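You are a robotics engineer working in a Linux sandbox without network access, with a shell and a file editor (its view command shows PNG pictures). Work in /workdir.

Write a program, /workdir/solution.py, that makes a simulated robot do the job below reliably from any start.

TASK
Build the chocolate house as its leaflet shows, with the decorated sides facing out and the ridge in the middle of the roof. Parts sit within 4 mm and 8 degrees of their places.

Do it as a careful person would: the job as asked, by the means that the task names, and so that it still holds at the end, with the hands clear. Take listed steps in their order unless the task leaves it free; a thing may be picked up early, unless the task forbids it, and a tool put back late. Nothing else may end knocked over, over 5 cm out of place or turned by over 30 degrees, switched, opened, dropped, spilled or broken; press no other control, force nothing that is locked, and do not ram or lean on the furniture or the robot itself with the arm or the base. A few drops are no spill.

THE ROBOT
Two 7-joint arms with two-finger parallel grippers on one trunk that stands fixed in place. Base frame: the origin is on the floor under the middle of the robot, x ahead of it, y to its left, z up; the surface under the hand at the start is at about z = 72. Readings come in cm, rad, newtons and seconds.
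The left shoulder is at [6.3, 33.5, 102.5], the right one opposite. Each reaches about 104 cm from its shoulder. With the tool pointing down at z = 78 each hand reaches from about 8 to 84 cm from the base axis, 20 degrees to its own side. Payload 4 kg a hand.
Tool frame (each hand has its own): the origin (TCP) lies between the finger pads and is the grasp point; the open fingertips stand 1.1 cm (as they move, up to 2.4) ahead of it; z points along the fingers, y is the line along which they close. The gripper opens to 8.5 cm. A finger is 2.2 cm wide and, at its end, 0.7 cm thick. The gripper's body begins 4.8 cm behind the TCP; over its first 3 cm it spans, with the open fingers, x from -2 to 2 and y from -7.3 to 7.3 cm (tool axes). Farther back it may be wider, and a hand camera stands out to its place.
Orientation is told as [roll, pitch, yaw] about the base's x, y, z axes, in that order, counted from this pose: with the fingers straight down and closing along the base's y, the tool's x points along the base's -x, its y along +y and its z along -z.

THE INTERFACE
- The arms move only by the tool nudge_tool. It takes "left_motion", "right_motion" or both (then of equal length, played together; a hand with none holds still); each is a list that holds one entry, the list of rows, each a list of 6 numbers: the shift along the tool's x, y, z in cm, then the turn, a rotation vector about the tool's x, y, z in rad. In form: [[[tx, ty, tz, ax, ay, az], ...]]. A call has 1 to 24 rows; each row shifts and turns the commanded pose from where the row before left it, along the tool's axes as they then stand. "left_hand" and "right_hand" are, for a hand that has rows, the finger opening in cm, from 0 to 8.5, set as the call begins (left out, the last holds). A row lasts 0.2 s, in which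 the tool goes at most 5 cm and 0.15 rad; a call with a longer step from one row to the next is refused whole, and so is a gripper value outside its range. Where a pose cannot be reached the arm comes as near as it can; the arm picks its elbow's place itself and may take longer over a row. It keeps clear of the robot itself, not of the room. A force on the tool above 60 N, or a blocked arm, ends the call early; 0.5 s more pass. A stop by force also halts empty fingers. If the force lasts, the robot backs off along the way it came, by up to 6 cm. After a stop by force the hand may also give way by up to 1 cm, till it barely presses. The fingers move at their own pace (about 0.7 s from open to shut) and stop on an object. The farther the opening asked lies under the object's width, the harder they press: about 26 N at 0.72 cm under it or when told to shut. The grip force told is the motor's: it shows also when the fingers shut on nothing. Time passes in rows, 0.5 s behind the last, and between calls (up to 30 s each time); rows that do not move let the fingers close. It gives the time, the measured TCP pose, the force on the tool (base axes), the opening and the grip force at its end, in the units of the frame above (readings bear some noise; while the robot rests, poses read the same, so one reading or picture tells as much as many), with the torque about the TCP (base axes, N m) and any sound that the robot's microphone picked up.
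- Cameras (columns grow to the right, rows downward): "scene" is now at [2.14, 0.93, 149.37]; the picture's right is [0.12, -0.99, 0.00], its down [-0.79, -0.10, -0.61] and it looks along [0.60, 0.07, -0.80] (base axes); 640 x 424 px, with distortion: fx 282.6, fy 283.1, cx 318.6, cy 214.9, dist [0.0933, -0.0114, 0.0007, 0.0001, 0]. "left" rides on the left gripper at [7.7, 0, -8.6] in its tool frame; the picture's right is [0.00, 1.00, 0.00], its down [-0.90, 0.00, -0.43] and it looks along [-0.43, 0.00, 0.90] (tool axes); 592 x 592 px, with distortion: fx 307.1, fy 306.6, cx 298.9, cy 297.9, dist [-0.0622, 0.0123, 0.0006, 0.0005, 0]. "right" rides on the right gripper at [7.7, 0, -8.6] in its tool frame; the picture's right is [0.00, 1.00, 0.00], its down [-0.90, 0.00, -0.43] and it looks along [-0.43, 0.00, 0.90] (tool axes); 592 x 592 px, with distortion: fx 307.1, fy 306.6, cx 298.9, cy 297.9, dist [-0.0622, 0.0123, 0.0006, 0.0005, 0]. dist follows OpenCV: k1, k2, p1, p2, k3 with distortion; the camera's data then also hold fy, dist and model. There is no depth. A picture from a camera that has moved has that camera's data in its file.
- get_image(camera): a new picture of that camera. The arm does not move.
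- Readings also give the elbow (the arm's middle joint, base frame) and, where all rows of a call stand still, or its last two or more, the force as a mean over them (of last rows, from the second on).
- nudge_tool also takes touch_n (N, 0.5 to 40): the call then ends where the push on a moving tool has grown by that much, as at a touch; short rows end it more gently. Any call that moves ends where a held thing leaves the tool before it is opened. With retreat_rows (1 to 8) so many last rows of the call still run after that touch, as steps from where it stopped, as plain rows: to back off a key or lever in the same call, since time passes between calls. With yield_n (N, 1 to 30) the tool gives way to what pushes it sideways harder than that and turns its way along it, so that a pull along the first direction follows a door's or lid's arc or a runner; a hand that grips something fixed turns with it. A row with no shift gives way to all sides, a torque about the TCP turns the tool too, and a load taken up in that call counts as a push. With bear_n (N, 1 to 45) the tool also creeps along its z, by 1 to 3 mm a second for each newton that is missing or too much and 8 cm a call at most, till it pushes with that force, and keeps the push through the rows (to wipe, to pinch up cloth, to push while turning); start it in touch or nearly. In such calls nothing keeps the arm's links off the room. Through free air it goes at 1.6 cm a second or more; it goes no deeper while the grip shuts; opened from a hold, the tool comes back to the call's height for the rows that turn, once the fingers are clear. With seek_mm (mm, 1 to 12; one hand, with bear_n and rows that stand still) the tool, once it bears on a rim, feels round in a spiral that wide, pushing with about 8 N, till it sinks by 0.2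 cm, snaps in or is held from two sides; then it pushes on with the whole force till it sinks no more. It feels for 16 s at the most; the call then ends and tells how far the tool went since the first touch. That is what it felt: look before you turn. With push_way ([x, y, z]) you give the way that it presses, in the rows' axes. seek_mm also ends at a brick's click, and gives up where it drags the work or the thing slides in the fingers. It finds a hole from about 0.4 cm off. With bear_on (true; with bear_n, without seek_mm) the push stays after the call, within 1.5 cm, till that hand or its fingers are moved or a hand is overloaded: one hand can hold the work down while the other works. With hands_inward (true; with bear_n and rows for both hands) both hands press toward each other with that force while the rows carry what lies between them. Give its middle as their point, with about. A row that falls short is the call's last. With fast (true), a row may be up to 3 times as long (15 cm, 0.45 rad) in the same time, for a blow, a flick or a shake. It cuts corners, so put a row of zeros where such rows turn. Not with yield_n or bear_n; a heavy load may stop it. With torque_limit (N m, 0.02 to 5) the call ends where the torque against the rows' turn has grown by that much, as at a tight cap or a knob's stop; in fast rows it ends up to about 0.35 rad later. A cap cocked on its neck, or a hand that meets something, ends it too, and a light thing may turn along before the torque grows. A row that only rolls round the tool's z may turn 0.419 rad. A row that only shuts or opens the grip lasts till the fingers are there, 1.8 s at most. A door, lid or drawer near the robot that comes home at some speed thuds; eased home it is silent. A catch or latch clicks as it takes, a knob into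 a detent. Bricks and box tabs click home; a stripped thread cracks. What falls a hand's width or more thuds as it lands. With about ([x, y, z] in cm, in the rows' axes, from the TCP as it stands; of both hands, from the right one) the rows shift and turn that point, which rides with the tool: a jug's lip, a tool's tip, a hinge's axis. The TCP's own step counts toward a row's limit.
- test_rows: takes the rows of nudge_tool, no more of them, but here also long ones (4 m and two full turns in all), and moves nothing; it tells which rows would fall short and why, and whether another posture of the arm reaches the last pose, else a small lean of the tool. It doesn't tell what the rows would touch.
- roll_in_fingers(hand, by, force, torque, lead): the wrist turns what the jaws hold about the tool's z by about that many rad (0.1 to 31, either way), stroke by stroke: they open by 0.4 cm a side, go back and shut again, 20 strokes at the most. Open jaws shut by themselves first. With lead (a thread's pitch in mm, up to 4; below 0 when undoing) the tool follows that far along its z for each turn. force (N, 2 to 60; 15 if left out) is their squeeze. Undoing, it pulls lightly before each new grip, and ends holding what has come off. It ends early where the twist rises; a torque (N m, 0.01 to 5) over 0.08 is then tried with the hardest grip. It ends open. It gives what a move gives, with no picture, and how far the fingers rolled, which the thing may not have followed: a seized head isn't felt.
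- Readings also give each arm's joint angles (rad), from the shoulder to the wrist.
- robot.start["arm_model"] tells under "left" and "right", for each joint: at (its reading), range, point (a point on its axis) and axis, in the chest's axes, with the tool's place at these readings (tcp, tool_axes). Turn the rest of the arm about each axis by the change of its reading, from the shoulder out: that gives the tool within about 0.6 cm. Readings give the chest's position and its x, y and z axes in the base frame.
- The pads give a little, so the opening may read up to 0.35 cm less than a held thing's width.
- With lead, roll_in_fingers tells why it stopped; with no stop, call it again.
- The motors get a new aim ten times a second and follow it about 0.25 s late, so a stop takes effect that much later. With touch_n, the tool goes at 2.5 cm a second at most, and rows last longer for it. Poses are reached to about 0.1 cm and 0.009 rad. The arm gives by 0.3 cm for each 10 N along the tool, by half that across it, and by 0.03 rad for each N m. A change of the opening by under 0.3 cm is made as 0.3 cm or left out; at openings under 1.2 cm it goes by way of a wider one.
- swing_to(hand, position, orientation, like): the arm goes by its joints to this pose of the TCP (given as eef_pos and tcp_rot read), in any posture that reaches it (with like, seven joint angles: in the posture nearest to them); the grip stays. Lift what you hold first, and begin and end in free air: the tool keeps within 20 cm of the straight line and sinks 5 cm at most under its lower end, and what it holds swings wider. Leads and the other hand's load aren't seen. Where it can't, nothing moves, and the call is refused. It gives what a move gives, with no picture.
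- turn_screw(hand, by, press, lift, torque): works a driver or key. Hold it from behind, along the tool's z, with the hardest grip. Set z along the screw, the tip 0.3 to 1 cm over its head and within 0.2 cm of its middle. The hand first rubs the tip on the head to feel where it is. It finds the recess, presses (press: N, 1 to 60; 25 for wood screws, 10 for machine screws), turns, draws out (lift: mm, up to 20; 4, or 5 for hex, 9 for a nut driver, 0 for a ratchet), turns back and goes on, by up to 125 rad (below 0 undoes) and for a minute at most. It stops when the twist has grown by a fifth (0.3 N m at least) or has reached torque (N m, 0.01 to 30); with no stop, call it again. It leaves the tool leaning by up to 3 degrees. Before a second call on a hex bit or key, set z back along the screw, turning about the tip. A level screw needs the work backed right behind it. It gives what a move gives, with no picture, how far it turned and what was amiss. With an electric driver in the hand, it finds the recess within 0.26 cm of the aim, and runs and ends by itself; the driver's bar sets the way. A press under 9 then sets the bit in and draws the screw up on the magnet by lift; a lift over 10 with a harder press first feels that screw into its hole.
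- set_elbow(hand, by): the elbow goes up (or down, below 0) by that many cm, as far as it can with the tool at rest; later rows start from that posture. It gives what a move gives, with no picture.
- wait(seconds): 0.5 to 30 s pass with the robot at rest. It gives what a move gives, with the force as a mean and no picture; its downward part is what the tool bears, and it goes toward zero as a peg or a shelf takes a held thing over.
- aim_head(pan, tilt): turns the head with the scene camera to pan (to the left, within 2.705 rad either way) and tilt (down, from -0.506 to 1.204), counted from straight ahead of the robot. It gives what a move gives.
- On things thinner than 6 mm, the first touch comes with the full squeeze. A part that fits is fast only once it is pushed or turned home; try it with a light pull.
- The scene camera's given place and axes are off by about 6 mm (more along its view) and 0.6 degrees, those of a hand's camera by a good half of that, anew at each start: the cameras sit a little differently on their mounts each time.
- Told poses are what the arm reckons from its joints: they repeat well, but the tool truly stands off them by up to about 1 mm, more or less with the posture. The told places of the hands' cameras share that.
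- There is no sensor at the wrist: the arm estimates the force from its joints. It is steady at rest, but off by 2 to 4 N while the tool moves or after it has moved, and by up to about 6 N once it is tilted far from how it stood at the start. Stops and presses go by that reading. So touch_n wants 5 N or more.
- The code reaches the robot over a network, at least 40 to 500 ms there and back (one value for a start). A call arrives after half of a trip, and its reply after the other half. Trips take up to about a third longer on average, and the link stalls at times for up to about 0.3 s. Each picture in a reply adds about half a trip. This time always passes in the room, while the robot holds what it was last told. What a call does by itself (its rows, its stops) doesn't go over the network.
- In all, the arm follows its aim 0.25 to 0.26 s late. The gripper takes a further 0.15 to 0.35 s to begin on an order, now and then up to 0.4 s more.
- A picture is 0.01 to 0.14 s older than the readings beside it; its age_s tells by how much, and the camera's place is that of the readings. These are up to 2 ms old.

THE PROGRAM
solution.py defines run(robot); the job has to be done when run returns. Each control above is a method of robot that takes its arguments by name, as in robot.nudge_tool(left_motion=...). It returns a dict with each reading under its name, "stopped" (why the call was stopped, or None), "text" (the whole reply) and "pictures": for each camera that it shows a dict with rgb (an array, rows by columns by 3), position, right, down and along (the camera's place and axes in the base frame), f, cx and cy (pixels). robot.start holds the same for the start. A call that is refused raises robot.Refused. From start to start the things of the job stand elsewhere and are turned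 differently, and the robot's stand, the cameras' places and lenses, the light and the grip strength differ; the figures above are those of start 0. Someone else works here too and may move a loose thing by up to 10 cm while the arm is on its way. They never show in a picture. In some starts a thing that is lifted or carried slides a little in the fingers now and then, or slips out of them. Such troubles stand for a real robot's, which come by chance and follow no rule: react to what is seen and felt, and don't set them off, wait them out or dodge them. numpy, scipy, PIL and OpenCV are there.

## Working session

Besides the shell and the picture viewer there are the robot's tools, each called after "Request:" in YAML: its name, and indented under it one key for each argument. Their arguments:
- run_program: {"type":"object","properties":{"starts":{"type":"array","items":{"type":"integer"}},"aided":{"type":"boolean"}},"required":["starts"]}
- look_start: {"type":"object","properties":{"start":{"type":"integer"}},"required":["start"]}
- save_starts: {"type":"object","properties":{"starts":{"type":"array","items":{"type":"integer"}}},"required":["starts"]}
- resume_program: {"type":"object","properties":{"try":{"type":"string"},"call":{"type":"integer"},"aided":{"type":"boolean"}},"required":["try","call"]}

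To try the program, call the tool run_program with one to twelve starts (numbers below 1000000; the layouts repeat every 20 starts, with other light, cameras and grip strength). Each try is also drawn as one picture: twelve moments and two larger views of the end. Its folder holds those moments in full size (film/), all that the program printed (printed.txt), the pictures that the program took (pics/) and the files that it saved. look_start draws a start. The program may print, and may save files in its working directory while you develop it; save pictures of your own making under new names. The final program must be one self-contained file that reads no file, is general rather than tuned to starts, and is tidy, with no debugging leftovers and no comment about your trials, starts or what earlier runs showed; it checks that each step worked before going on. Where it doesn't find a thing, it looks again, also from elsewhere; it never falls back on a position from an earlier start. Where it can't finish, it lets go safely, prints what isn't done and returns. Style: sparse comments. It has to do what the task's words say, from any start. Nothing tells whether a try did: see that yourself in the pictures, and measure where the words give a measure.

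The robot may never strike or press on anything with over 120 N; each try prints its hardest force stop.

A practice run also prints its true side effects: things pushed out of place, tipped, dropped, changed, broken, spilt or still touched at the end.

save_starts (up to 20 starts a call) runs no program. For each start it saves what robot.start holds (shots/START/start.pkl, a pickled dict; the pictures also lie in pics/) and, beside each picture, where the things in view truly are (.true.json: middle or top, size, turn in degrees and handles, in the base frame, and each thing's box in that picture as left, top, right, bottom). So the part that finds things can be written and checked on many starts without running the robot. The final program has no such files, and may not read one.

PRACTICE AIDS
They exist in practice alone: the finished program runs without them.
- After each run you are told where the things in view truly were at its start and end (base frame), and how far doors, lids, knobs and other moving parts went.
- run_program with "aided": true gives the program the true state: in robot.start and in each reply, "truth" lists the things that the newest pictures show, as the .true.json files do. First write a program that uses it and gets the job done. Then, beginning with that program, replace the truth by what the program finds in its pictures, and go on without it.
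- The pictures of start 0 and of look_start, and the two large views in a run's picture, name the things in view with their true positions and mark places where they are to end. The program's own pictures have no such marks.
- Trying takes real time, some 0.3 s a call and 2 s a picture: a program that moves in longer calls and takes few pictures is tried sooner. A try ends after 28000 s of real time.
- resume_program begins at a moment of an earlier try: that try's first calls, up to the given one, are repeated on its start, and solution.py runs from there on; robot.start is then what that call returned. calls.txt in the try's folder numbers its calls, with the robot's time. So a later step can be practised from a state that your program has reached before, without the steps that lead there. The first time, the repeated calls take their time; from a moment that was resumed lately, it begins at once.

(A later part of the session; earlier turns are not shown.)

```bash
cd /workdir && ls -la . src runs && cat src/a_geom.py
```

```text
.:
total 104
drwxr-xr-x  8 agent agent  4096 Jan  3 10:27 .
drwxr-xr-x 22 root  root   4096 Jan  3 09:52 ..
-rw-r--r--  1 agent agent 26955 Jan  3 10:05 all.txt
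-rw-r--r--  1 agent agent  3098 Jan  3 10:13 ba0.py
-rw-r--r--  1 agent agent  1583 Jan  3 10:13 cam.py
-rw-r--r--  1 agent agent  2468 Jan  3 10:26 dv.py
-rw-r--r--  1 agent agent  3883 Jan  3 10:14 ex2.py
-rw-r--r--  1 agent agent  1829 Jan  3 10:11 ex_head.py
-rw-r--r--  1 agent agent  5401 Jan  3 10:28 geo.py
-rw-r--r--  1 agent agent   176 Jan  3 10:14 mountR0.npy
drwxr-xr-x  2 agent agent  4096 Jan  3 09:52 pics
drwxr-xr-x  5 agent agent  4096 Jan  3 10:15 runs
drwxr-xr-x 22 agent agent  4096 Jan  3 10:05 shots
-rw-r--r--  1 agent agent  5524 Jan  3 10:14 solution.py
drwxr-xr-x  2 agent agent  4096 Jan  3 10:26 src
drwxr-xr-x  3 agent agent  4096 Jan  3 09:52 start0
-rw-r--r--  1 agent agent   832 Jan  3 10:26 t1.py
drwxr-xr-x  2 agent agent  4096 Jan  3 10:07 v

runs:
total 20
drwxr-xr-x 5 agent agent 4096 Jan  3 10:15 .
drwxr-xr-x 8 agent agent 4096 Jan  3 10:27 ..
drwxr-xr-x 4 agent agent 4096 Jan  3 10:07 002_start0
drwxr-xr-x 4 agent agent 4096 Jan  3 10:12 003_start0
drwxr-xr-x 4 agent agent 4096 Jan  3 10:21 004_start1

src:
total 36
drwxr-xr-x 2 agent agent  4096 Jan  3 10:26 .
drwxr-xr-x 8 agent agent  4096 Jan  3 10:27 ..
-rw-r--r-- 1 agent agent 13093 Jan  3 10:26 a_geom.py
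-rw-r--r-- 1 agent agent  9106 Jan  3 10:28 b_vision.py
"""Builds the chocolate house: finds the parts by fitting their models to the camera pictures,
plans a grip and a way for each, and sets it into its place. Lengths are in cm."""
from functools import lru_cache
from itertools import combinations, product

import cv2
import numpy as np
from numpy.linalg import inv, norm
from scipy.ndimage import gaussian_filter1d, map_coordinates
from scipy.spatial import ConvexHull
from scipy.spatial.transform import Rotation as Rot

TABLE_Z = 72.0
BOARD = 1.6
TAB = 0.8
DOWN = np.diag([-1.0, 1.0, -1.0])


class Trouble(Exception):
    """A step did not work."""


# ---------------------------------------------------------------- poses

def shift(x=0.0, y=0.0, z=0.0):
    T = np.eye(4)
    T[:3, 3] = x, y, z
    return T


def frame(R, p=(0, 0, 0)):
    T = shift(*p)
    T[:3, :3] = R
    return T


def turn(axis, degrees):
    return frame(Rot.from_euler(axis, degrees, degrees=True).as_matrix())


def spot(x, y, yaw=0.0, z=0.0):
    return shift(x, y, z) @ turn("z", yaw)


def twist(v):
    return frame(cv2.Rodrigues(np.array(v[3:], float))[0], v[:3])


def untwist(T):
    return np.r_[T[:3, 3], Rot.from_matrix(T[:3, :3]).as_rotvec()]


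def apply(T, P):
    return np.asarray(P, float) @ T[:3, :3].T + T[:3, 3]


def apart(A, B):
    """Distance and angle (degrees) between two poses."""
    v = untwist(inv(A) @ B)
    return norm(v[:3]), np.degrees(norm(v[3:]))


def unit(V):
    return V / (norm(V, axis=-1, keepdims=True) + 1e-12)


def raised(T, height):
    return shift(z=height) @ T


# ---------------------------------------------------------------- models

TABLE, DARK, MILK, BASE, SLOT, GOLD, WOOD, CREAM, GREEN, PINK, WINDOW, PAPER, ROBOT, UNKNOWN = range(14)


class Shape:
    """A union of convex solids, each given as (material, corner points)."""

    def __init__(self, solids, spacing=0.4):
        planes, points, tangents = [], [], []
        for _, V in solids:
            V = np.asarray(V, float)
            hull = ConvexHull(V)
            faces = hull.equations[np.unique(hull.equations.round(4) + 0.0, axis=0, return_index=True)[1]]
            planes.append(faces)
            V = V[hull.vertices]
            on = abs(V @ faces[:, :3].T + faces[:, 3]) < 1e-4
            for i, j in zip(*np.nonzero(np.triu(on.astype(int) @ on.T >= 2, 1))):
                length = norm(V[j] - V[i])
                if length > 0.25:
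                    n = max(1, round(length / spacing))
                    points.append(V[i] + ((np.arange(n) + 0.5) / n)[:, None] * (V[j] - V[i]))
                    tangents.append(np.tile((V[j] - V[i]) / length, (n, 1)))
        self.solids = solids
        self.materials = np.array([m for m, _ in solids])
        self.planes = np.vstack(planes)
        self.owner = np.repeat(np.arange(len(planes)), [len(p) for p in planes])
        self.starts = np.searchsorted(self.owner, np.arange(len(planes)))
        self.points, self.tangents = np.vstack(points), np.vstack(tangents)
        self.corners = np.vstack([V for _, V in solids])
        self.skin = np.vstack([self.corners, self.points[::2]])
        self.low, self.high = self.corners.min(0), self.corners.max(0)
        self.centre = (self.low + self.high) / 2
        self.radius = norm(self.corners - self.centre, axis=1).max()

    def cast(self, origin, rays):
        """Depth, material and normal where each ray first meets the shape."""
        along = rays @ self.planes[:, :3].T
        along[along == 0] = 1e-12
        t = -(self.planes[:, :3] @ origin + self.planes[:, 3]) / along
        entering = np.where(along < 0, t, -np.inf)
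        enter = np.maximum.reduceat(entering, self.starts, axis=1)
        leave = np.minimum.reduceat(np.where(along > 0, t, np.inf), self.starts, axis=1)
        enter[(enter > leave) | (enter < 0.5)] = np.inf
        solid = enter.argmin(1)
        face = np.where(self.owner == solid[:, None], entering, -np.inf).argmax(1)
        return enter.min(1), self.materials[solid], self.planes[face, :3]

    def distance(self, P, limit):
        """A lower bound of the least distance of the points from the shape, up to limit."""
        P = P[((P > self.low - limit) & (P < self.high + limit)).all(1)]
        if not len(P):
            return limit
        out = P @ self.planes[:, :3].T + self.planes[:, 3]
        return min(limit, np.maximum.reduceat(out, self.starts, axis=1).min())


def box(material, xs, ys, zs):
    return material, list(product(xs, ys, zs))


def sheet(material, outline, ys=(-0.3, 0.3)):
    return material, [(x, y, z) for x, z in outline for y in ys]


def mirrored(outline):
    return outline + [(-x, z) for x, z in outline]


def lathe(material, profile, sides=16, x=0.0, y=0.0, squash=1.0):
    angles = np.arange(sides) * 2 * np.pi / sides
    return material, [(x + r * np.cos(a), y + squash * r * np.sin(a), z) for r, z in profile for a in angles]


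def slot(x, y, length, width=0.7):
    return box(SLOT, (x - length / 2, x + length / 2), (y - width / 2, y + width / 2), (-0.01, 0.003))


def tab(material, length):
    return box(material, (-length / 2, length / 2), (-0.3, 0.3), (-TAB, 0))


def windows(x, half, zs):
    return [box(WINDOW, (s * x - half, s * x + half), (-0.33, -0.29), zs) for s in (-1, 1)]


# A board's origin is the middle of its top. A part's origin is the middle of the line on which it
# stands; its decorated side faces -y.
HOUSE_Y, APEX, EAVE, SLAB_LENGTH = 2.0, 9.6, 4.95, 6.9
SHAPES = {
    "base": Shape(
        [box(BASE, (-10.5, 10.5), (-8.5, 8.5), (-1.4, 0)), box(GOLD, (-11.3, 11.3), (-9.3, 9.3), (-BOARD, -1.4)),
         slot(0, 6.8, 6.2), slot(0, -2.8, 6.2), slot(0, -3.95, 2.1)]
        + [s for k in (-1, 1) for s in (slot(k * 4.3, 2, 0.7, 5.6), slot(k * 8.4, -2.7, 1.3, 1.3),
                                        slot(k * 5.3, -7.1, 4.1))]
        + [lathe(CREAM, [(0.8, 0), (0.8, 0.06)], 12, x, y, 0.69) for x, y in ((0.3, -5.1), (-0.3, -6.35), (0.3, -7.55))]),
    "wall holder": Shape([box(WOOD, (-6.5, 6.5), (-13, 13), (-BOARD, 0)), slot(0, 10.5, 6.2), slot(0, 3.5, 6.2),
                          slot(0, -3.5, 5.6), slot(0, -10.5, 5.6)]),
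    "roof holder": Shape([box(WOOD, (-7.5, 7.5), (-14, 14), (-BOARD, 0)), slot(0, 11, 12.1), slot(0, 4.5, 12.1),
                          slot(4.8, -1.4, 2.1), slot(-3.2, -1.4, 4.1), slot(-3.2, -6.6, 4.1),
                          slot(5.2, -8.5, 1.3, 1.3), slot(-2.5, -12.2, 1.3, 1.3)]),
    "wall": Shape([sheet(DARK, mirrored([(4.3, 0), (4.3, 4.9)])), tab(DARK, 5.5)] + windows(2.1, 1.2, (1.35, 3.45))),
    "gable": Shape(
        [sheet(DARK, mirrored([(4.6, 0), (4.6, 5.0)]) + [(0, APEX)]), tab(DARK, 6.1),
         sheet(PINK, mirrored([(0.85, 7.2), (0.5, 7.6)]) + [(0, 6.0)], (-0.33, -0.29))]
        + [sheet(DARK, [(k * x, z) for x, z in outline]) for k in (-1, 1) for outline in (
            [(4.6, 2.9), (5.45, 4.15), (4.6, 5.0)], [(5.45, 4.15), (5.92, 4.62), (5.42, 5.12), (EAVE, APEX - EAVE)])]
        + windows(3.05, 0.82, (1.65, 3.7))),
    "door": Shape([sheet(PINK, mirrored([(1.4, 0)] + [(1.4 * np.cos(a), 2.9 + 1.4 * np.sin(a))
                                                      for a in np.radians([0, 20, 40, 60, 80])])), tab(PINK, 2.0),
                   sheet(CREAM, mirrored([(0.55, 3.35), (0.35, 3.65)]) + [(0, 2.6)], (-0.33, -0.29))]),
    "roof slab": Shape([box(MILK, (-6, 6), (-0.3, 0.3), (-TAB, SLAB_LENGTH - TAB))]
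                       + [(MILK, [(k * x, y, z) for x, y in ((3.7, 0.3), (4.3, 0.3), (3.95, 0.8), (3.7, 0.8))
                                  for z in (0.3, 4.3)]) for k in (-1, 1)]),
    "ridge": Shape([sheet(CREAM, [(0, 1.7), (0, 2.2), (k * 1.95, 0.25), (k * 1.7, 0)], (-6, 6)) for k in (-1, 1)]
                   + [sheet(DARK, mirrored([(0.95, 1.3), (0.95, 4.05)]), (-0.95, 0.95)),
                      box(CREAM, (-1.1, 1.1), (-1.1, 1.1), (4.05, 4.4))]),
    "tree": Shape([box(DARK, (-0.6, 0.6), (-0.6, 0.6), (-TAB, 0.3)),
                   lathe(GREEN, [(1.81, 0.2), (1.81, 0.9), (1.05, 2.3)]),
                   lathe(GREEN, [(1.42, 2.3), (1.42, 3.1), (0.8, 4.3)]),
                   lathe(GREEN, [(1.05, 4.3), (1.05, 5.0), (0.05, 6.5)])]),
    "fence": Shape([sheet(CREAM, mirrored([(3.1, 0), (3.1, 0.7)])), tab(CREAM, 4.0),
                    box(CREAM, (-2.6, 2.6), (-0.2, 0.2), (1.5, 1.95))]
                   + [sheet(CREAM, [(x + u, z) for u, z in mirrored([(0.45, 0.7), (0.45, 2.4)]) + [(0, 3.0)]], (-0.25, 0.25))
                      for x in (-2.64, -1.32, 0, 1.32, 2.64)]),
    "leaflet": Shape([(PAPER, [(x, y, z) for x in (-21, 21) for y, z in ((-9.65, 0), (-0.1, 26.5), (9.65, 0))])], 1.0),
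}
STOCK = {
    "wall holder": [("wall", 0, -10.5), ("wall", 0, -3.5), ("gable", 0, 3.5), ("gable", 0, 10.5)],
    "roof holder": [("roof slab", 0, 4.5), ("roof slab", 0, 11), ("door", 4.8, -1.4), ("fence", -3.2, -1.4),
                    ("fence", -3.2, -6.6), ("tree", 5.2, -8.5), ("tree", -2.5, -12.2)],
}


def slab_on_roof(slope=45.0):
    """A slab with its lower edge in the hooks of the gables, for the roof's side that faces -y."""
    steeper = np.radians(slope - 45)
    slide = 0.6 * np.sin(steeper) / np.sqrt(2)
    return shift(0, slide - EAVE, APEX - EAVE + slide) @ turn("x", slope - 90) @ shift(0, -0.3, TAB)


# The steps of the leaflet, with the places of the parts on the base.
STEPS = [
    ("wall", [spot(4.3, HOUSE_Y, 90), spot(-4.3, HOUSE_Y, -90)]),
    ("gable", [spot(0, 6.8, 180), spot(0, -2.8)]),
    ("door", [spot(0, -3.95)]),
    ("roof slab", [spot(0, HOUSE_Y, yaw) @ slab_on_roof() for yaw in (90, -90)]),
    ("ridge", [spot(0, HOUSE_Y, 0, APEX + 0.6 * np.sqrt(2) - 1.7)]),
    ("tree", [spot(8.4, -2.7), spot(-8.4, -2.7)]),
    ("fence", [spot(5.3, -7.1), spot(-5.3, -7.1)]),
]


def fingertip(opening):
    """How far the fingertips stand ahead of the TCP."""
    return np.sqrt(5.715 ** 2 - (opening / 2 - 0.49) ** 2) - 3.2


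@lru_cache(maxsize=None)
def gripper(opening, pads=True):
    y, z = opening / 2, fingertip(opening)
    elbow = (6.0 + 0.08 * opening, -5.4 - 0.26 * opening)
    links = [(1.1, [(y, z), (y + 0.7, z), (y, z - 3.75), (y + 0.7, z - 3.75)])] * pads + [
        (0.75, [(y + 0.7, z - 0.6), (y + 1.3, z - 0.7), (y + 0.7, z - 3.9), (y + 1.5, z - 3.9)]),
        (1.6, [(y + 0.1, z - 3.95), (y + 1.9, z - 3.95), (y + 3.2, z - 5.0), (y + 2.6, z - 6.0), (y + 0.1, z - 5.3)]),
        (1.95, [(y + 0.1, z - 5.0), (y + 1.5, z - 5.0), (0.6, -7.7), (2.0, -8.3)]),
        (1.9, [(y + 2.0, z - 5.6), (y + 3.2, z - 5.0), (elbow[0] + 0.6, elbow[1]), (elbow[0], elbow[1] - 1.0),
               (elbow[0] - 0.8, elbow[1])]),
        (0.6, [(3.0, -8.0), (3.0, -9.5), (elbow[0], elbow[1] - 0.8), (elbow[0] - 1.2, elbow[1] + 1.0)])]
    solids = [(ROBOT, [(x, k * v, w) for x in (-half, half) for v, w in outline]) for half, outline in links for k in (-1, 1)]
    solids += [lathe(ROBOT, [(2.2, -6.4), (3.9, -8.0), (3.9, -14.5)], 10, squash=1.1),
               box(ROBOT, (-6.3, -3.0), (-1.6, 1.6), (-11.5, -6.3)),
               sheet(ROBOT, [(6.2, -9.3), (9.2, -7.9), (10.7, -11.0), (7.6, -12.4), (3.7, -12.6)], (-1.6, 1.6)),
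               lathe(ROBOT, [(4.6, -14.5), (4.6, -35.0)], 8),
               box(ROBOT, (0, 8.0), (-5.0, 5.0), (-19.0, -14.0))]
    return Shape(solids, 0.6)


class Thing:
    """Something with a pose relative to what carries it."""

    def __init__(self, name, local, parent=None):
        self.name, self.local, self.parent = name, local, parent
        self.shape = SHAPES.get(name)

    @property
    def pose(self):
        return self.local if self.parent is None else self.parent.pose @ self.local

    def attach(self, parent):
        self.local = self.pose if parent is None else inv(parent.pose) @ self.pose
        self.parent = parent

    def rides_on(self, other):
        return self is other or (self.parent is not None and self.parent.rides_on(other))


def trace(bodies, origin, rays):
    """What each ray meets among the (shape, pose) bodies: index, depth, material, upward part of the normal."""
    depth = np.where(rays[:, 2] < -0.02, (TABLE_Z - origin[2]) / np.minimum(rays[:, 2], -0.02), 1e4)
    material = np.where(depth < 1e4, TABLE, UNKNOWN)
    index, upward = np.full(len(rays), -1), np.ones(len(rays))
    for k, (shape, T) in enumerate(bodies):
        to = apply(T, shape.centre) - origin
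        near = np.nonzero(to @ to - np.maximum(rays @ to, 0) ** 2 < shape.radius ** 2)[0]
        for i in np.array_split(near, len(near) // 4000 + 1) if len(near) else []:
            t, m, n = shape.cast(apply(inv(T), origin), rays[i] @ T[:3, :3])
            hit = t < depth[i]
            i = i[hit]
            depth[i], material[i], index[i], upward[i] = t[hit], m[hit], k, n[hit] @ T[2, :3]
    return index, depth, material, upward


def gap(a, A, b, B, limit=2.0):
    """The clearance between shape a at pose A and shape b at pose B, up to limit."""
    if norm(apply(A, a.centre) - apply(B, b.centre)) > a.radius + b.radius + limit:
        return limit
    T = inv(B) @ A
    return min(b.distance(apply(T, a.skin), limit), a.distance(apply(inv(T), b.skin), limit))
```

```bash
cd /workdir && cat src/b_vision.py && cat dv.py
```

```text
# ---------------------------------------------------------------- seeing

# Colours of the materials where they face up, for a table of the first colour.
COLOURS = np.array([(200, 150, 60), (60, 35, 25), (105, 60, 30), (125, 75, 48), (38, 22, 12), (205, 165, 60),
                    (175, 140, 95), (205, 195, 160), (90, 115, 25), (190, 85, 90), (220, 180, 90),
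                    (200, 198, 188), (20, 20, 20), (100, 100, 100)], float)
GAMMA = 2.0


def shaded(material, upward):
    return COLOURS[material] * (0.62 + 0.38 * np.clip(upward, -0.5, 1))[..., None]


class Picture:
    """A picture with its camera; mount and slack are the corrections of the camera's told pose."""

    def __init__(self, data, mount=None):
        self.rgb = np.asarray(data["rgb"], np.float32)
        self.focal = np.array([data["f"], data.get("fy", data["f"])])
        self.centre = np.array([data["cx"], data["cy"]])
        self.dist = np.array(data.get("dist", [0] * 5), float)
        axes = Rot.from_matrix(np.array([data["right"], data["down"], data["along"]]).T).as_matrix()
        self.told = frame(axes, data["position"])
        self.mount = mount or Thing("mount", np.eye(4))
        self.slack = Thing("slack", np.eye(4))

    @property
    def pose(self):
        return self.told @ self.mount.local @ self.slack.local

    def project(self, P):
        T = self.pose
        C = (P - T[:3, 3]) @ T[:3, :3]
        x, y = np.moveaxis(np.clip(C[..., :2] / np.maximum(C[..., 2:], 1e-3), -1.6, 1.6), -1, 0)
        k1, k2, p1, p2, k3 = self.dist
        r = x * x + y * y
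        g = 1 + r * (k1 + r * (k2 + r * k3))
        return np.stack([x * g + 2 * p1 * x * y + p2 * (r + 2 * x * x),
                         y * g + p1 * (r + 2 * y * y) + 2 * p2 * x * y], -1) * self.focal + self.centre

    def rays(self, pixels):
        xy = cv2.undistortPoints(((pixels - self.centre) / self.focal).reshape(-1, 1, 2), np.eye(3), self.dist)[:, 0]
        return unit(np.c_[xy, np.ones(len(xy))] @ self.pose[:3, :3].T)

    def shows(self, pixels, margin=3):
        return ((pixels > margin) & (pixels < np.array(self.rgb.shape[1::-1]) - 1 - margin)).all(-1)

    def sample(self, pixels):
        return cv2.remap(self.rgb, pixels.astype(np.float32), None, cv2.INTER_CUBIC, borderMode=cv2.BORDER_REPLICATE)


class Edges:
    """The points of the things' outlines that a picture should show, and how well each offset across them fits."""

    STEP = 0.25

    def __init__(self, picture, things, scene):
        self.picture, self.things = picture, things
        self.local = np.vstack([t.shape.points for t in things])
        self.which = np.repeat(np.arange(len(things)), [len(t.shape.points) for t in things])
        P = self.points()
        pixels = picture.project(P)
        along = picture.project(P + 0.01 * np.vstack([t.shape.tangents @ t.pose[:3, :3].T for t in things])) - pixels
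        eye = picture.pose[:3, 3]
        distance = norm(P - eye, axis=1)
        self.normal = unit(along)[:, ::-1] * (1, -1)
        keep = picture.shows(pixels, 5) & (norm(along, axis=1) * distance > 0.003 * picture.focal[0])
        keep[0] |= not keep.any()
        pixels, distance = pixels[keep], distance[keep]
        self.select(keep)
        probes = pixels + np.array([-1.0, 1.0, -5.0, 5.0])[:, None, None] * self.normal
        index, depth, material, upward = (a.reshape(4, -1) for a in trace(
            [(t.shape, t.pose) for t in scene], eye, picture.rays(probes)))
        own = np.array([scene.index(t) for t in things])[self.which]
        on_edge = ((index[:2] == own) & (abs(depth[:2] - distance) < 0.15 + 0.012 * distance)).any(0)
        colour = shaded(material, upward)
        contrast = colour[1] - colour[0]
        keep = (on_edge & (depth[:2].min(0) > distance - 0.3 - 0.02 * distance) & (material < ROBOT).all(0)
                & (material[0] != material[1]) & picture.shows(pixels, 5))
        self.select(keep)
        self.pixels, self.contrast = pixels[keep], unit(contrast[keep])

    def select(self, keep):
        self.local, self.which, self.normal = self.local[keep], self.which[keep], self.normal[keep]

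    def points(self):
        T = np.array([t.pose for t in self.things])[self.which]
        return np.einsum("nij,nj->ni", T[:, :3, :3], self.local) + T[:, :3, 3]

    def offsets(self):
        return ((self.picture.project(self.points()) - self.pixels) * self.normal).sum(1)

    def strength(self, reach):
        """The colour step per pixel at the offsets -reach..reach, counted as far as it goes the expected way."""
        if not len(self.pixels):
            return np.zeros((0, round(2 * reach / self.STEP) + 1))
        s = np.arange(-reach - 2, reach + 2.01, self.STEP)
        line = self.pixels[:, None] + s[:, None] * self.normal[:, None]
        side = self.normal[:, None, ::-1] * (1, -1)
        profile = sum(self.picture.sample(line + k * side) for k in (-1, 0, 1)) / 3
        light = (np.maximum(profile, 0) / 255) ** GAMMA
        step = gaussian_filter1d(light, 0.6 / self.STEP, axis=1, order=1)[:, 8:-8] / self.STEP
        agree = (unit(np.gradient(profile, axis=1)[:, 8:-8]) * self.contrast[:, None]).sum(2)
        level = np.maximum(light.mean((1, 2)), 0.003) ** (1 / GAMMA)
        slope = 255 / GAMMA * level ** (1 - GAMMA) / (0.5 + 1.3 * level)
        return norm(step, axis=2) * np.clip(0.6 + 0.6 * agree, 0.1, 1) * slope[:, None]

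    def measure(self, reach):
        """The offset of the best edge near each point, and its strength."""
        S = self.strength(reach)
        peak = np.zeros_like(S)
        peak[:, 1:-1] = S[:, 1:-1] * (S[:, 1:-1] >= S[:, :-2]) * (S[:, 1:-1] > S[:, 2:])
        s = np.linspace(-reach, reach, S.shape[1])
        k = (peak / (1 + (1.5 * s / reach) ** 2)).argmax(1).clip(1, len(s) - 2)
        i = np.arange(len(k))
        a, b, c = S[i, k - 1], S[i, k], S[i, k + 1]
        return s[k] + self.STEP * np.clip((a - c) / (2 * (a - 2 * b + c) - 1e-9), -1, 1), peak[i, k]


def spread(xyz, degrees):
    return np.r_[np.broadcast_to(xyz, 3), np.radians(np.broadcast_to(degrees, 3))] + 1e-6


def fit(pictures, things, scene, free, search=None):
    """Moves the free nodes (node: spread of its pose) till the things' edges lie on those in the pictures.
    Returns, for each thing, the share of its edge points that were found, and their number."""
    nodes, start = list(free), [n.local for n in free]
    sigma = np.concatenate([free[n] for n in nodes])

    def set_to(x):
        for k, node in enumerate(nodes):
            node.local = start[k] @ twist((x * sigma)[6 * k:6 * k + 6])

    def linearise(x):
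        set_to(x)
        edges = [Edges(p, things, scene) for p in pictures]
        J = np.zeros((sum(len(e.pixels) for e in edges), len(x)))
        for k in np.nonzero(sigma > 2e-6)[0]:
            set_to(x + 0.01 * np.eye(len(x))[k])
            J[:, k] = np.concatenate([e.offsets() for e in edges]) / 0.01
        set_to(x)
        return edges, J

    x = np.zeros(len(sigma))
    if search:
        edges, J = linearise(x)
        x = coarse_search(edges, J, np.repeat([n in search for n in nodes], 6))
    for reach in (5, 3, 2, 2):
        edges, J = linearise(x)
        offset, strength = (np.concatenate(a) for a in zip(*[e.measure(reach) for e in edges]))
        trust = np.clip((strength - 2) / 10, 0, 1) / 0.6 ** 2
        step = np.zeros(len(x))
        for scale in (reach / 2, reach / 3, reach / 4, reach / 4, reach / 5):
            w = trust / (1 + ((offset - J @ step) / scale) ** 2) ** 2
            step = np.linalg.solve((J.T * w) @ J + np.eye(len(x)), (J.T * w) @ offset - x)
        x = x + step
    set_to(x)
    found = (abs(offset - J @ step) < 1.0) & (strength > 3)
    which = np.concatenate([e.which for e in edges])
    return {t: (found[which == k].sum(), (which == k).sum()) for k, t in enumerate(things)}


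def coarse_search(edges, J, active):
    """The linearised pose change, within about three spreads, that puts most points on edges."""
    if not len(J):
        return np.zeros(J.shape[1])
    reach = int(np.clip(3 * np.percentile(norm(J[:, active], axis=1), 90), 6, 60))
    S = np.vstack([e.strength(reach) for e in edges])
    pick = np.linspace(0, len(J) - 1, min(len(J), 400)).astype(int)
    S, J = (S / (S + 10))[pick], J[pick]
    rng = np.random.default_rng(0)
    tries, width, blur = np.zeros((1, J.shape[1])), 1.4, reach / 10
    for count in (4000, 1500, 1500, 1000, 1000, 600):
        field = gaussian_filter1d(S, max(blur, 0.7) / Edges.STEP, axis=1)
        field = np.pad(field - field.mean(1, keepdims=True), ((0, 0), (1, 1)))
        tries = np.vstack([tries, tries[rng.integers(len(tries), size=count)]
                           + rng.normal(size=(count, J.shape[1])) * width * active])
        k = np.rint((tries @ J.T + reach) / Edges.STEP + 1).astype(int).clip(0, field.shape[1] - 1)
        score = field[np.arange(len(J)), k].mean(1) - 0.001 * (tries ** 2).sum(1)
        tries = tries[np.argsort(-score)[:max(5, count // 100)]]
        width, blur = min(width * 0.55, 0.4), blur * 0.6
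    return tries[0]

import pickle, json, time, os
for f in sorted(os.listdir('/workdir/src')):
    if f[0] in 'abcdefg' and f.endswith('.py'): exec(compile(open('/workdir/src/'+f).read(),f,'exec'))
np.set_printoptions(precision=2,suppress=True,linewidth=180)
def loadp(p,mount=None):
    o=pickle.load(open(p,'rb')); pic=Picture(list(o['pictures'].values())[0],mount); pic.o=o; pic.cam=list(o['pictures'])[0]; return pic
def save(n,im): cv2.imwrite(n,np.ascontiguousarray(np.clip(im,0,255).astype(np.uint8)[:,:,::-1]))
def tile(ims,n):
    h=max(i.shape[0] for i in ims);w=max(i.shape[1] for i in ims)
    ims=[np.pad(i,((0,h-i.shape[0]),(0,w-i.shape[1]),(0,0))) for i in ims];ims+=[ims[0]*0]*(-len(ims)%n)
    return np.vstack([np.hstack(ims[i:i+n]) for i in range(0,len(ims),n)])
def overlay(pic,scene,z=2,crop=None,g=.6,dots=None):
    H,W=pic.rgb.shape[:2];x0,y0,x1,y1=crop or (0,0,W,H)
    U,V=np.meshgrid(x0+(np.arange(int((x1-x0)*z))+.5)/z-.5,y0+(np.arange(int((y1-y0)*z))+.5)/z-.5);px=np.stack([U,V],-1)
    im=(np.clip(pic.sample(px),0,255)/255)**g*255
    if scene:
        idx,d,m,up=trace([(t.shape,t.pose) for t in scene],pic.pose[:3,3],pic.rays(px))
        L=(idx*100+m).reshape(U.shape);e=np.zeros(U.shape,bool);e[:-1]|=L[1:]!=L[:-1];e[:,:-1]|=L[:,1:]!=L[:,:-1]
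        im[e]=im[e]*.3+np.array([0,255,255])*.7
    im=np.ascontiguousarray(im)
    if dots is not None:
        off,st=dots.measure(2)
        for p,o,s in zip(dots.pixels,off,st):
            cv2.circle(im,(int((p[0]-x0+.5)*z),int((p[1]-y0+.5)*z)),1,(0,255,0) if abs(o)<1 and s>3 else (255,0,0),-1)
    return im
def around(pic,P,r):
    c=pic.project(np.array(P,float));return (int(c[0]-r),int(c[1]-r),int(c[0]+r),int(c[1]+r))
def world(truth):
    S=[]
    for t in truth:
        n=t['name'].replace('chocolate ','').replace('house ','')
        if n in('base','wall holder','roof holder','ridge','leaflet'):
            h=Thing(n,spot(*t['centre'][:2],t['yaw'],72 if n in('ridge','leaflet') else 73.6));S.append(h)
            S+=[Thing(k,spot(x,y),h) for k,x,y in STOCK.get(n,[])]
    return S
def alltruth(i):
    th={}
    for c in ['scene','left','right']:
        for t in json.load(open(f'/workdir/shots/{i}/pics/000_{c}.true.json'))['things']: th[(t['name'],tuple(t['centre']))]=t
    return list(th.values())
def handthing(st,h,w=None):
    g=Thing('hand',frame(Rot.from_euler('xyz',st[h+'_tcp_rot']).as_matrix()@DOWN,st[h+'_eef_pos']));g.shape=gripper(round(min(8.5,st[h+'_width']),1));return g
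```

```bash
cd /workdir && cat ex2.py && cat geo.py | head -150
```

```text
import numpy as np, pickle
from scipy.spatial.transform import Rotation as Rot
np.set_printoptions(precision=2,suppress=True,linewidth=200)
DOWN=np.diag([-1.,1.,-1.])
def pose(p=(0,0,0),R=None):
    T=np.eye(4);T[:3,3]=p
    if R is not None:T[:3,:3]=R
    return T
def ori(yaw,pitch=0,roll=0): return Rot.from_euler('xyz',[roll,pitch,yaw],degrees=True).as_matrix()@DOWN
def flat(x,y,z,yaw): return pose((x,y,z),Rot.from_euler('z',yaw,degrees=True).as_matrix())
inv=np.linalg.inv
class Chain:
    def __init__(s,m,chest):
        s.q0=np.array(m['at']);s.lim=np.array(m['range']);s.pt=np.array(m['point'])+chest;s.ax=np.array(m['axis']);s.ax/=np.linalg.norm(s.ax,axis=1)[:,None]
        s.p=np.array(m['tcp'])+chest;s.R=Rot.from_matrix(np.array(m['tool_axes']).T).as_matrix()
    def fk(s,q):
        n=len(q);R=np.tile(np.eye(3),(n,1,1));t=np.zeros((n,3));P=[];A=[]
        for j in range(7):
            P.append(R@s.pt[j]+t);A.append(R@s.ax[j])
            R=R@Rot.from_rotvec((q[:,j]-s.q0[j])[:,None]*s.ax[j]).as_matrix();t=P[-1]-R@s.pt[j]
        return R@s.p+t,R@s.R,np.stack(P,1),np.stack(A,1)
    def ik(s,T):
        seeds=np.array([[0,.6,a,1.4,0,1.1,b] for a in (0,) for b in (-2,0,2)])
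        q=seeds.copy();mid=np.array([0,.6,0,1.4,0,.9,0]);w=np.array([.2,.1,1,.1,.2,.3,.05])
        for it in range(80):
            p,R,P,A=s.fk(q);e=np.c_[(T[:3,3]-p)/30,Rot.from_matrix(T[:3,:3]@R.transpose(0,2,1)).as_rotvec()]
            J=np.concatenate([np.cross(A,p[:,None]-P)/30,A],2).transpose(0,2,1)
            Ji=J.transpose(0,2,1)@inv(J@J.transpose(0,2,1)+2e-3*np.eye(6))
            g=-w*(q-mid)+2*np.maximum(0,s.lim[:,0]+.45-q)-2*np.maximum(0,q-s.lim[:,1]+.45)
            g=g*(0.4 if it<65 else 0)
            dq=g+(Ji@(e-(J@g[...,None])[...,0])[...,None])[...,0]
            dq*=np.minimum(1,.4/(abs(dq).max(1)+1e-9))[:,None]
            q=np.clip(q+dq,s.lim[:,0],s.lim[:,1])
        m=np.minimum(q-s.lim[:,0],s.lim[:,1]-q).min(1).clip(0,.5)-20*np.linalg.norm(e,axis=1)-.02*(w*(q-mid)**2).sum(1)
        return q[m.argmax()],m.max()
class Arm:
    def __init__(s,robot,h):
        s.r=robot;s.h=h;s.upd(robot.start);s.k=Chain(robot.start['arm_model'][h],np.array(robot.start['chest position']))
    def upd(s,o):
        s.T=pose(o[s.h+'_eef_pos'],Rot.from_euler('xyz',o[s.h+'_tcp_rot']).as_matrix()@DOWN);s.o=o
    def rep(s,tag,T):
        o=s.o;print(tag,s.h[0],o['time'],T[:3,3],'err',s.T[:3,3]-T[:3,3],np.degrees(Rot.from_matrix(s.T[:3,:3]@T[:3,:3].T).as_rotvec()),o['stopped'],np.array(o[s.h+'_joint angles']),'w',o[s.h+'_width'],o[s.h+'_grip_force'],o[s.h+'_ft_force'])
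    def swing(s,T):
        q,m=s.k.ik(T);print('ik',q,round(m,2))
        try:o=s.r.swing_to(hand=s.h,position=T[:3,3].tolist(),orientation=Rot.from_matrix(T[:3,:3]@DOWN).as_euler('xyz').tolist(),like=q.tolist())
        except s.r.Refused as e: print('refused',e);return s.line(T)
        s.upd(o);s.rep('swing',T)
    def line(s,T,grip=None,step=3,rest=1,**kw):
        D=inv(s.T)@T;rv=Rot.from_matrix(D[:3,:3]).as_rotvec()
        n=int(max(1,np.ceil(np.linalg.norm(D[:3,3])/step),np.ceil(np.linalg.norm(rv)/0.13)))
        rows=[list(Rot.from_rotvec(-rv*i/n).apply(D[:3,3]/n))+list(rv/n) for i in range(n)]+[[0]*6]*rest
        for k in range(0,len(rows),24):
            a={s.h+'_motion':[np.array(rows[k:k+24],float).tolist()]}
            if grip is not None:a[s.h+'_hand']=grip
            o=s.r.nudge_tool(**a,**kw)
        s.upd(o);s.rep('line',T);return o
    def grip(s,w):
        o=s.r.nudge_tool(**{s.h+'_motion':[[[0]*6]*4],s.h+'_hand':w});T=s.T;s.upd(o);s.rep('grip',T)
    def snap(s,n):
        o=dict(s.r.get_image(camera=s.h));o['state']={k:v for k,v in s.o.items() if k!='pictures'};pickle.dump(o,open(n+'.pkl','wb'));return o
def up(T,h): return pose((0,0,h))@T
def viewpose(tgt,d,R): return pose(np.array(tgt)-R@(np.array([7.7,0,-8.6])+d*np.array([-0.15,0,0.99])),R)
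from dv import *
import dv,sys
dv.GAMMA=float(sys.argv[1])
G=dict(bx=10.3,by=8.3,bh=1.35,gy0=6.7,gy1=-2.7,gl=6.1,sw=.7,dy=-3.85,dl=2.1,wx=4.2,wy=2.0,wl=5.5,tx=8.2,ty=-2.6,ts=1.3,fx=5.2,fy=-6.9,fl=4.1,s0x=.3,s0y=-5.0,s1x=-.3,s1y=-6.2,s2y=-7.4,sr=.8,sq=.69,bz=0.,
 wh=4.9,ww=4.3,wwx=2.1,wwh=1.2,wz0=1.35,wz1=3.45,gw=4.5,ga=9.6,gs=5.1,gz=2.9,g1x=5.45,g1z=4.15,g2x=5.92,g2z=4.62,g3x=5.42,g3z=5.12,gwx=3.05,gwh=.82,gz0=1.65,gz1=3.7,
 r0=1.6,r1=2.1,r2x=1.95,r2z=.2,r3=1.7,cw=.95,cz=4.05,kw=1.1,t1=1.81,t1a=.2,t1b=.9,t1c=1.05,t2=1.42,t2a=2.3,t2b=3.1,t2c=.8,t3=1.05,t3a=4.3,t3b=5.0,fz=.7,pw=.45,pz=2.4,pt=.25,px=1.32,ra=1.5,rb=1.95,sl0=-.3,sl1=.3,sh=6.1,ri=3.7,ro=4.3,rt=3.95,rz0=.3,rz1=4.3,dz=2.9)
def build(g):
    g=type('g',(),g);sl=lambda x,y,l,w: box(SLOT,(x-l/2,x+l/2),(y-w/2,y+w/2),(g.bz-.01,g.bz+.003))
    return {
    "base":[box(BASE,(-g.bx,g.bx),(-g.by,g.by),(-g.bh,g.bz)),box(GOLD,(-11.3,11.3),(-9.3,9.3),(-BOARD,-g.bh)),sl(0,g.gy0,g.gl,g.sw),sl(0,g.gy1,g.gl,g.sw),sl(0,g.dy,g.dl,g.sw)]+[s for k in(-1,1) for s in(sl(k*g.wx,g.wy,g.sw,g.wl),sl(k*g.tx,g.ty,g.ts,g.ts),sl(k*g.fx,g.fy,g.fl,g.sw))]+[lathe(CREAM,[(g.sr,g.bz),(g.sr,g.bz+.06)],12,x,y,g.sq) for x,y in((g.s0x,g.s0y),(g.s1x,g.s1y),(g.s0x,g.s2y))],
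    "wall":[sheet(DARK,mirrored([(g.ww,0),(g.ww,g.wh)])),tab(DARK,5.5)]+windows(g.wwx,g.wwh,(g.wz0,g.wz1)),
    "gable":[sheet(DARK,mirrored([(g.gw,0),(g.gw,g.gs)])+[(0,g.ga)]),tab(DARK,6.1)]+[sheet(DARK,[(k*x,z) for x,z in o]) for k in(-1,1) for o in([(g.gw,g.gz),(g.g1x,g.g1z),(g.gw,g.gs)],[(g.g1x,g.g1z),(g.g2x,g.g2z),(g.g3x,g.g3z),(4.95,4.65)])]+windows(g.gwx,g.gwh,(g.gz0,g.gz1)),
    "door":[sheet(PINK,mirrored([(1.4,0)]+[(1.4*np.cos(a),g.dz+1.4*np.sin(a)) for a in np.radians([0,20,40,60,80])])),tab(PINK,2.0)],
    "roof slab":[box(MILK,(-6,6),(g.sl0,g.sl1),(-TAB,g.sh))]+[(MILK,[(k*x,y,z) for x,y in((g.ri,.3),(g.ro,.3),(g.rt,.8),(g.ri,.8)) for z in(g.rz0,g.rz1)]) for k in(-1,1)],
    "ridge":[sheet(CREAM,[(0,g.r0),(0,g.r1),(k*g.r2x,g.r2z),(k*g.r3,0)],(-6,6)) for k in(-1,1)]+[sheet(DARK,mirrored([(g.cw,1.3),(g.cw,g.cz)]),(-g.cw,g.cw)),box(CREAM,(-g.kw,g.kw),(-g.kw,g.kw),(g.cz,4.4))],
    "tree":[box(DARK,(-.6,.6),(-.6,.6),(-TAB,.3)),lathe(GREEN,[(g.t1,g.t1a),(g.t1,g.t1b),(g.t1c,g.t2a)]),lathe(GREEN,[(g.t2,g.t2a),(g.t2,g.t2b),(g.t2c,g.t3a)]),lathe(GREEN,[(g.t3,g.t3a),(g.t3,g.t3b),(.05,6.5)])],
    "fence":[sheet(CREAM,mirrored([(3.1,0),(3.1,g.fz)])),tab(CREAM,4.0),box(CREAM,(-2.6,2.6),(-.2,.2),(g.ra,g.rb))]+[sheet(CREAM,[(x*g.px+u,z) for u,z in mirrored([(g.pw,g.fz),(g.pw,g.pz)])+[(0,3.0)]],(-g.pt,g.pt)) for x in range(-2,3)]}
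S0=world(alltruth(0));S1=world(alltruth(1))
views=[(loadp(f'runs/003_start0/{n}.pkl'),S0) for n in 'b0 b1 b2 b3 b4 b5 r0 r1 w0 w1 w2 s0 s1 s2 s3 s4'.split()]+[(loadp(f'runs/002_start0/{n}.pkl'),S0) for n in 'rh0 rh1 base0 ridge0 wh0 wh1'.split()]
S0=[t for t in S0 if t.name!='leaflet'];views=[(p,S0) for p,_ in views]
from types import SimpleNamespace
def hand(p):
    g=Thing('h',p.told@inv(frame(np.array([[0,1,0],[-.903,0,-.429],[-.429,0,.903]]).T,(7.7,0,-8.6))));g.shape=gripper(8.5);return g
keys=list(G);g0=np.array([G[k] for k in keys]);g=g0.copy()
for t in S0: t.shape=Shape(build(G)[t.name]) if t.name in build(G) else t.shape
for p,S in views: fit([p],S,S+[hand(p)],{p.slack:spread(.3,.5)},[p.slack])
tops=[t for t in S0 if t.parent is None];kids=[t for t in S0 if t.parent]
for it in range(6):
    B=build(dict(zip(keys,g)));SH={n:Shape(s) for n,s in B.items()}
    for t in S0: t.shape=SH.get(t.name,t.shape)
    dP={}
    for k in range(len(g)):
        B2=build(dict(zip(keys,g+1e-3*np.eye(len(g))[k])))
        for n in B:
            if any(not np.array_equal(a[1],b[1]) for a,b in zip(B[n],B2[n])):
                P2=Shape(B2[n]).points;P1=SH[n].points
                from scipy.spatial import cKDTree
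                d,i=cKDTree(P2).query(P1+0);dP[k,n]=np.where((d<4e-3)[:,None],P2[i]-P1,0)/1e-3
    nodes=[(t,spread((1,1,0),(0,0,2))) for t in tops]+[(t,spread((.2,.2,0),(0,0,0))) for t in kids]+[(p.slack,spread(.3,.5)) for p,_ in views]
    n=len(g)+6*len(nodes);H=np.eye(n);b=np.zeros(n);H[:len(g),:len(g)]/=.15**2;b[:len(g)]=(g0-g)/.15**2;rr=[]
    for p,S in views:
        e=Edges(p,S,S+[hand(p)]);off,st=e.measure(3 if it<3 else 2);J=np.zeros((len(off),n));L0=e.local.copy()
        idx=np.zeros(len(L0),int)
        for w,t in enumerate(S):
            m=e.which==w
            if m.any(): idx[m]=cKDTree(t.shape.points).query(L0[m])[1]
        for (k,nm),d in dP.items():
            e.local=L0.copy()
            for w,t in enumerate(S):
                if t.name==nm: m=e.which==w;e.local[m]+=d[idx[m]]*1e-3
            J[:,k]+=e.offsets()/1e-3
        e.local=L0
        for j,(nd,sg) in enumerate(nodes):
            if nd.name=='slack' and nd is not p.slack: continue
            T=nd.local
            for a in np.nonzero(sg>2e-6)[0]:
                nd.local=T@twist(np.eye(6)[a]*sg*.01);J[:,len(g)+6*j+a]=e.offsets()/.01
            nd.local=T
        w=np.clip((st-2)/10,0,1)/.5**2/(1+(off/(1.5 if it<3 else .8))**2)**2;H+=(J.T*w)@J;b+=(J.T*w)@off;rr.append(off[st>5])
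    x=np.linalg.solve(H,b);g+=x[:len(g)]
    for j,(nd,sg) in enumerate(nodes): nd.local=nd.local@twist(x[len(g)+6*j:][:6]*sg)
    print(it,np.median(abs(np.concatenate(rr))))
sd=np.sqrt(np.diag(inv(H)))
print(' '.join('%s=%.2f%s'%(k,v,'?' if s>.03 else '') for k,v,s in zip(keys,g,sd)))
for t in kids: print(t.name,t.local[:2,3])
```

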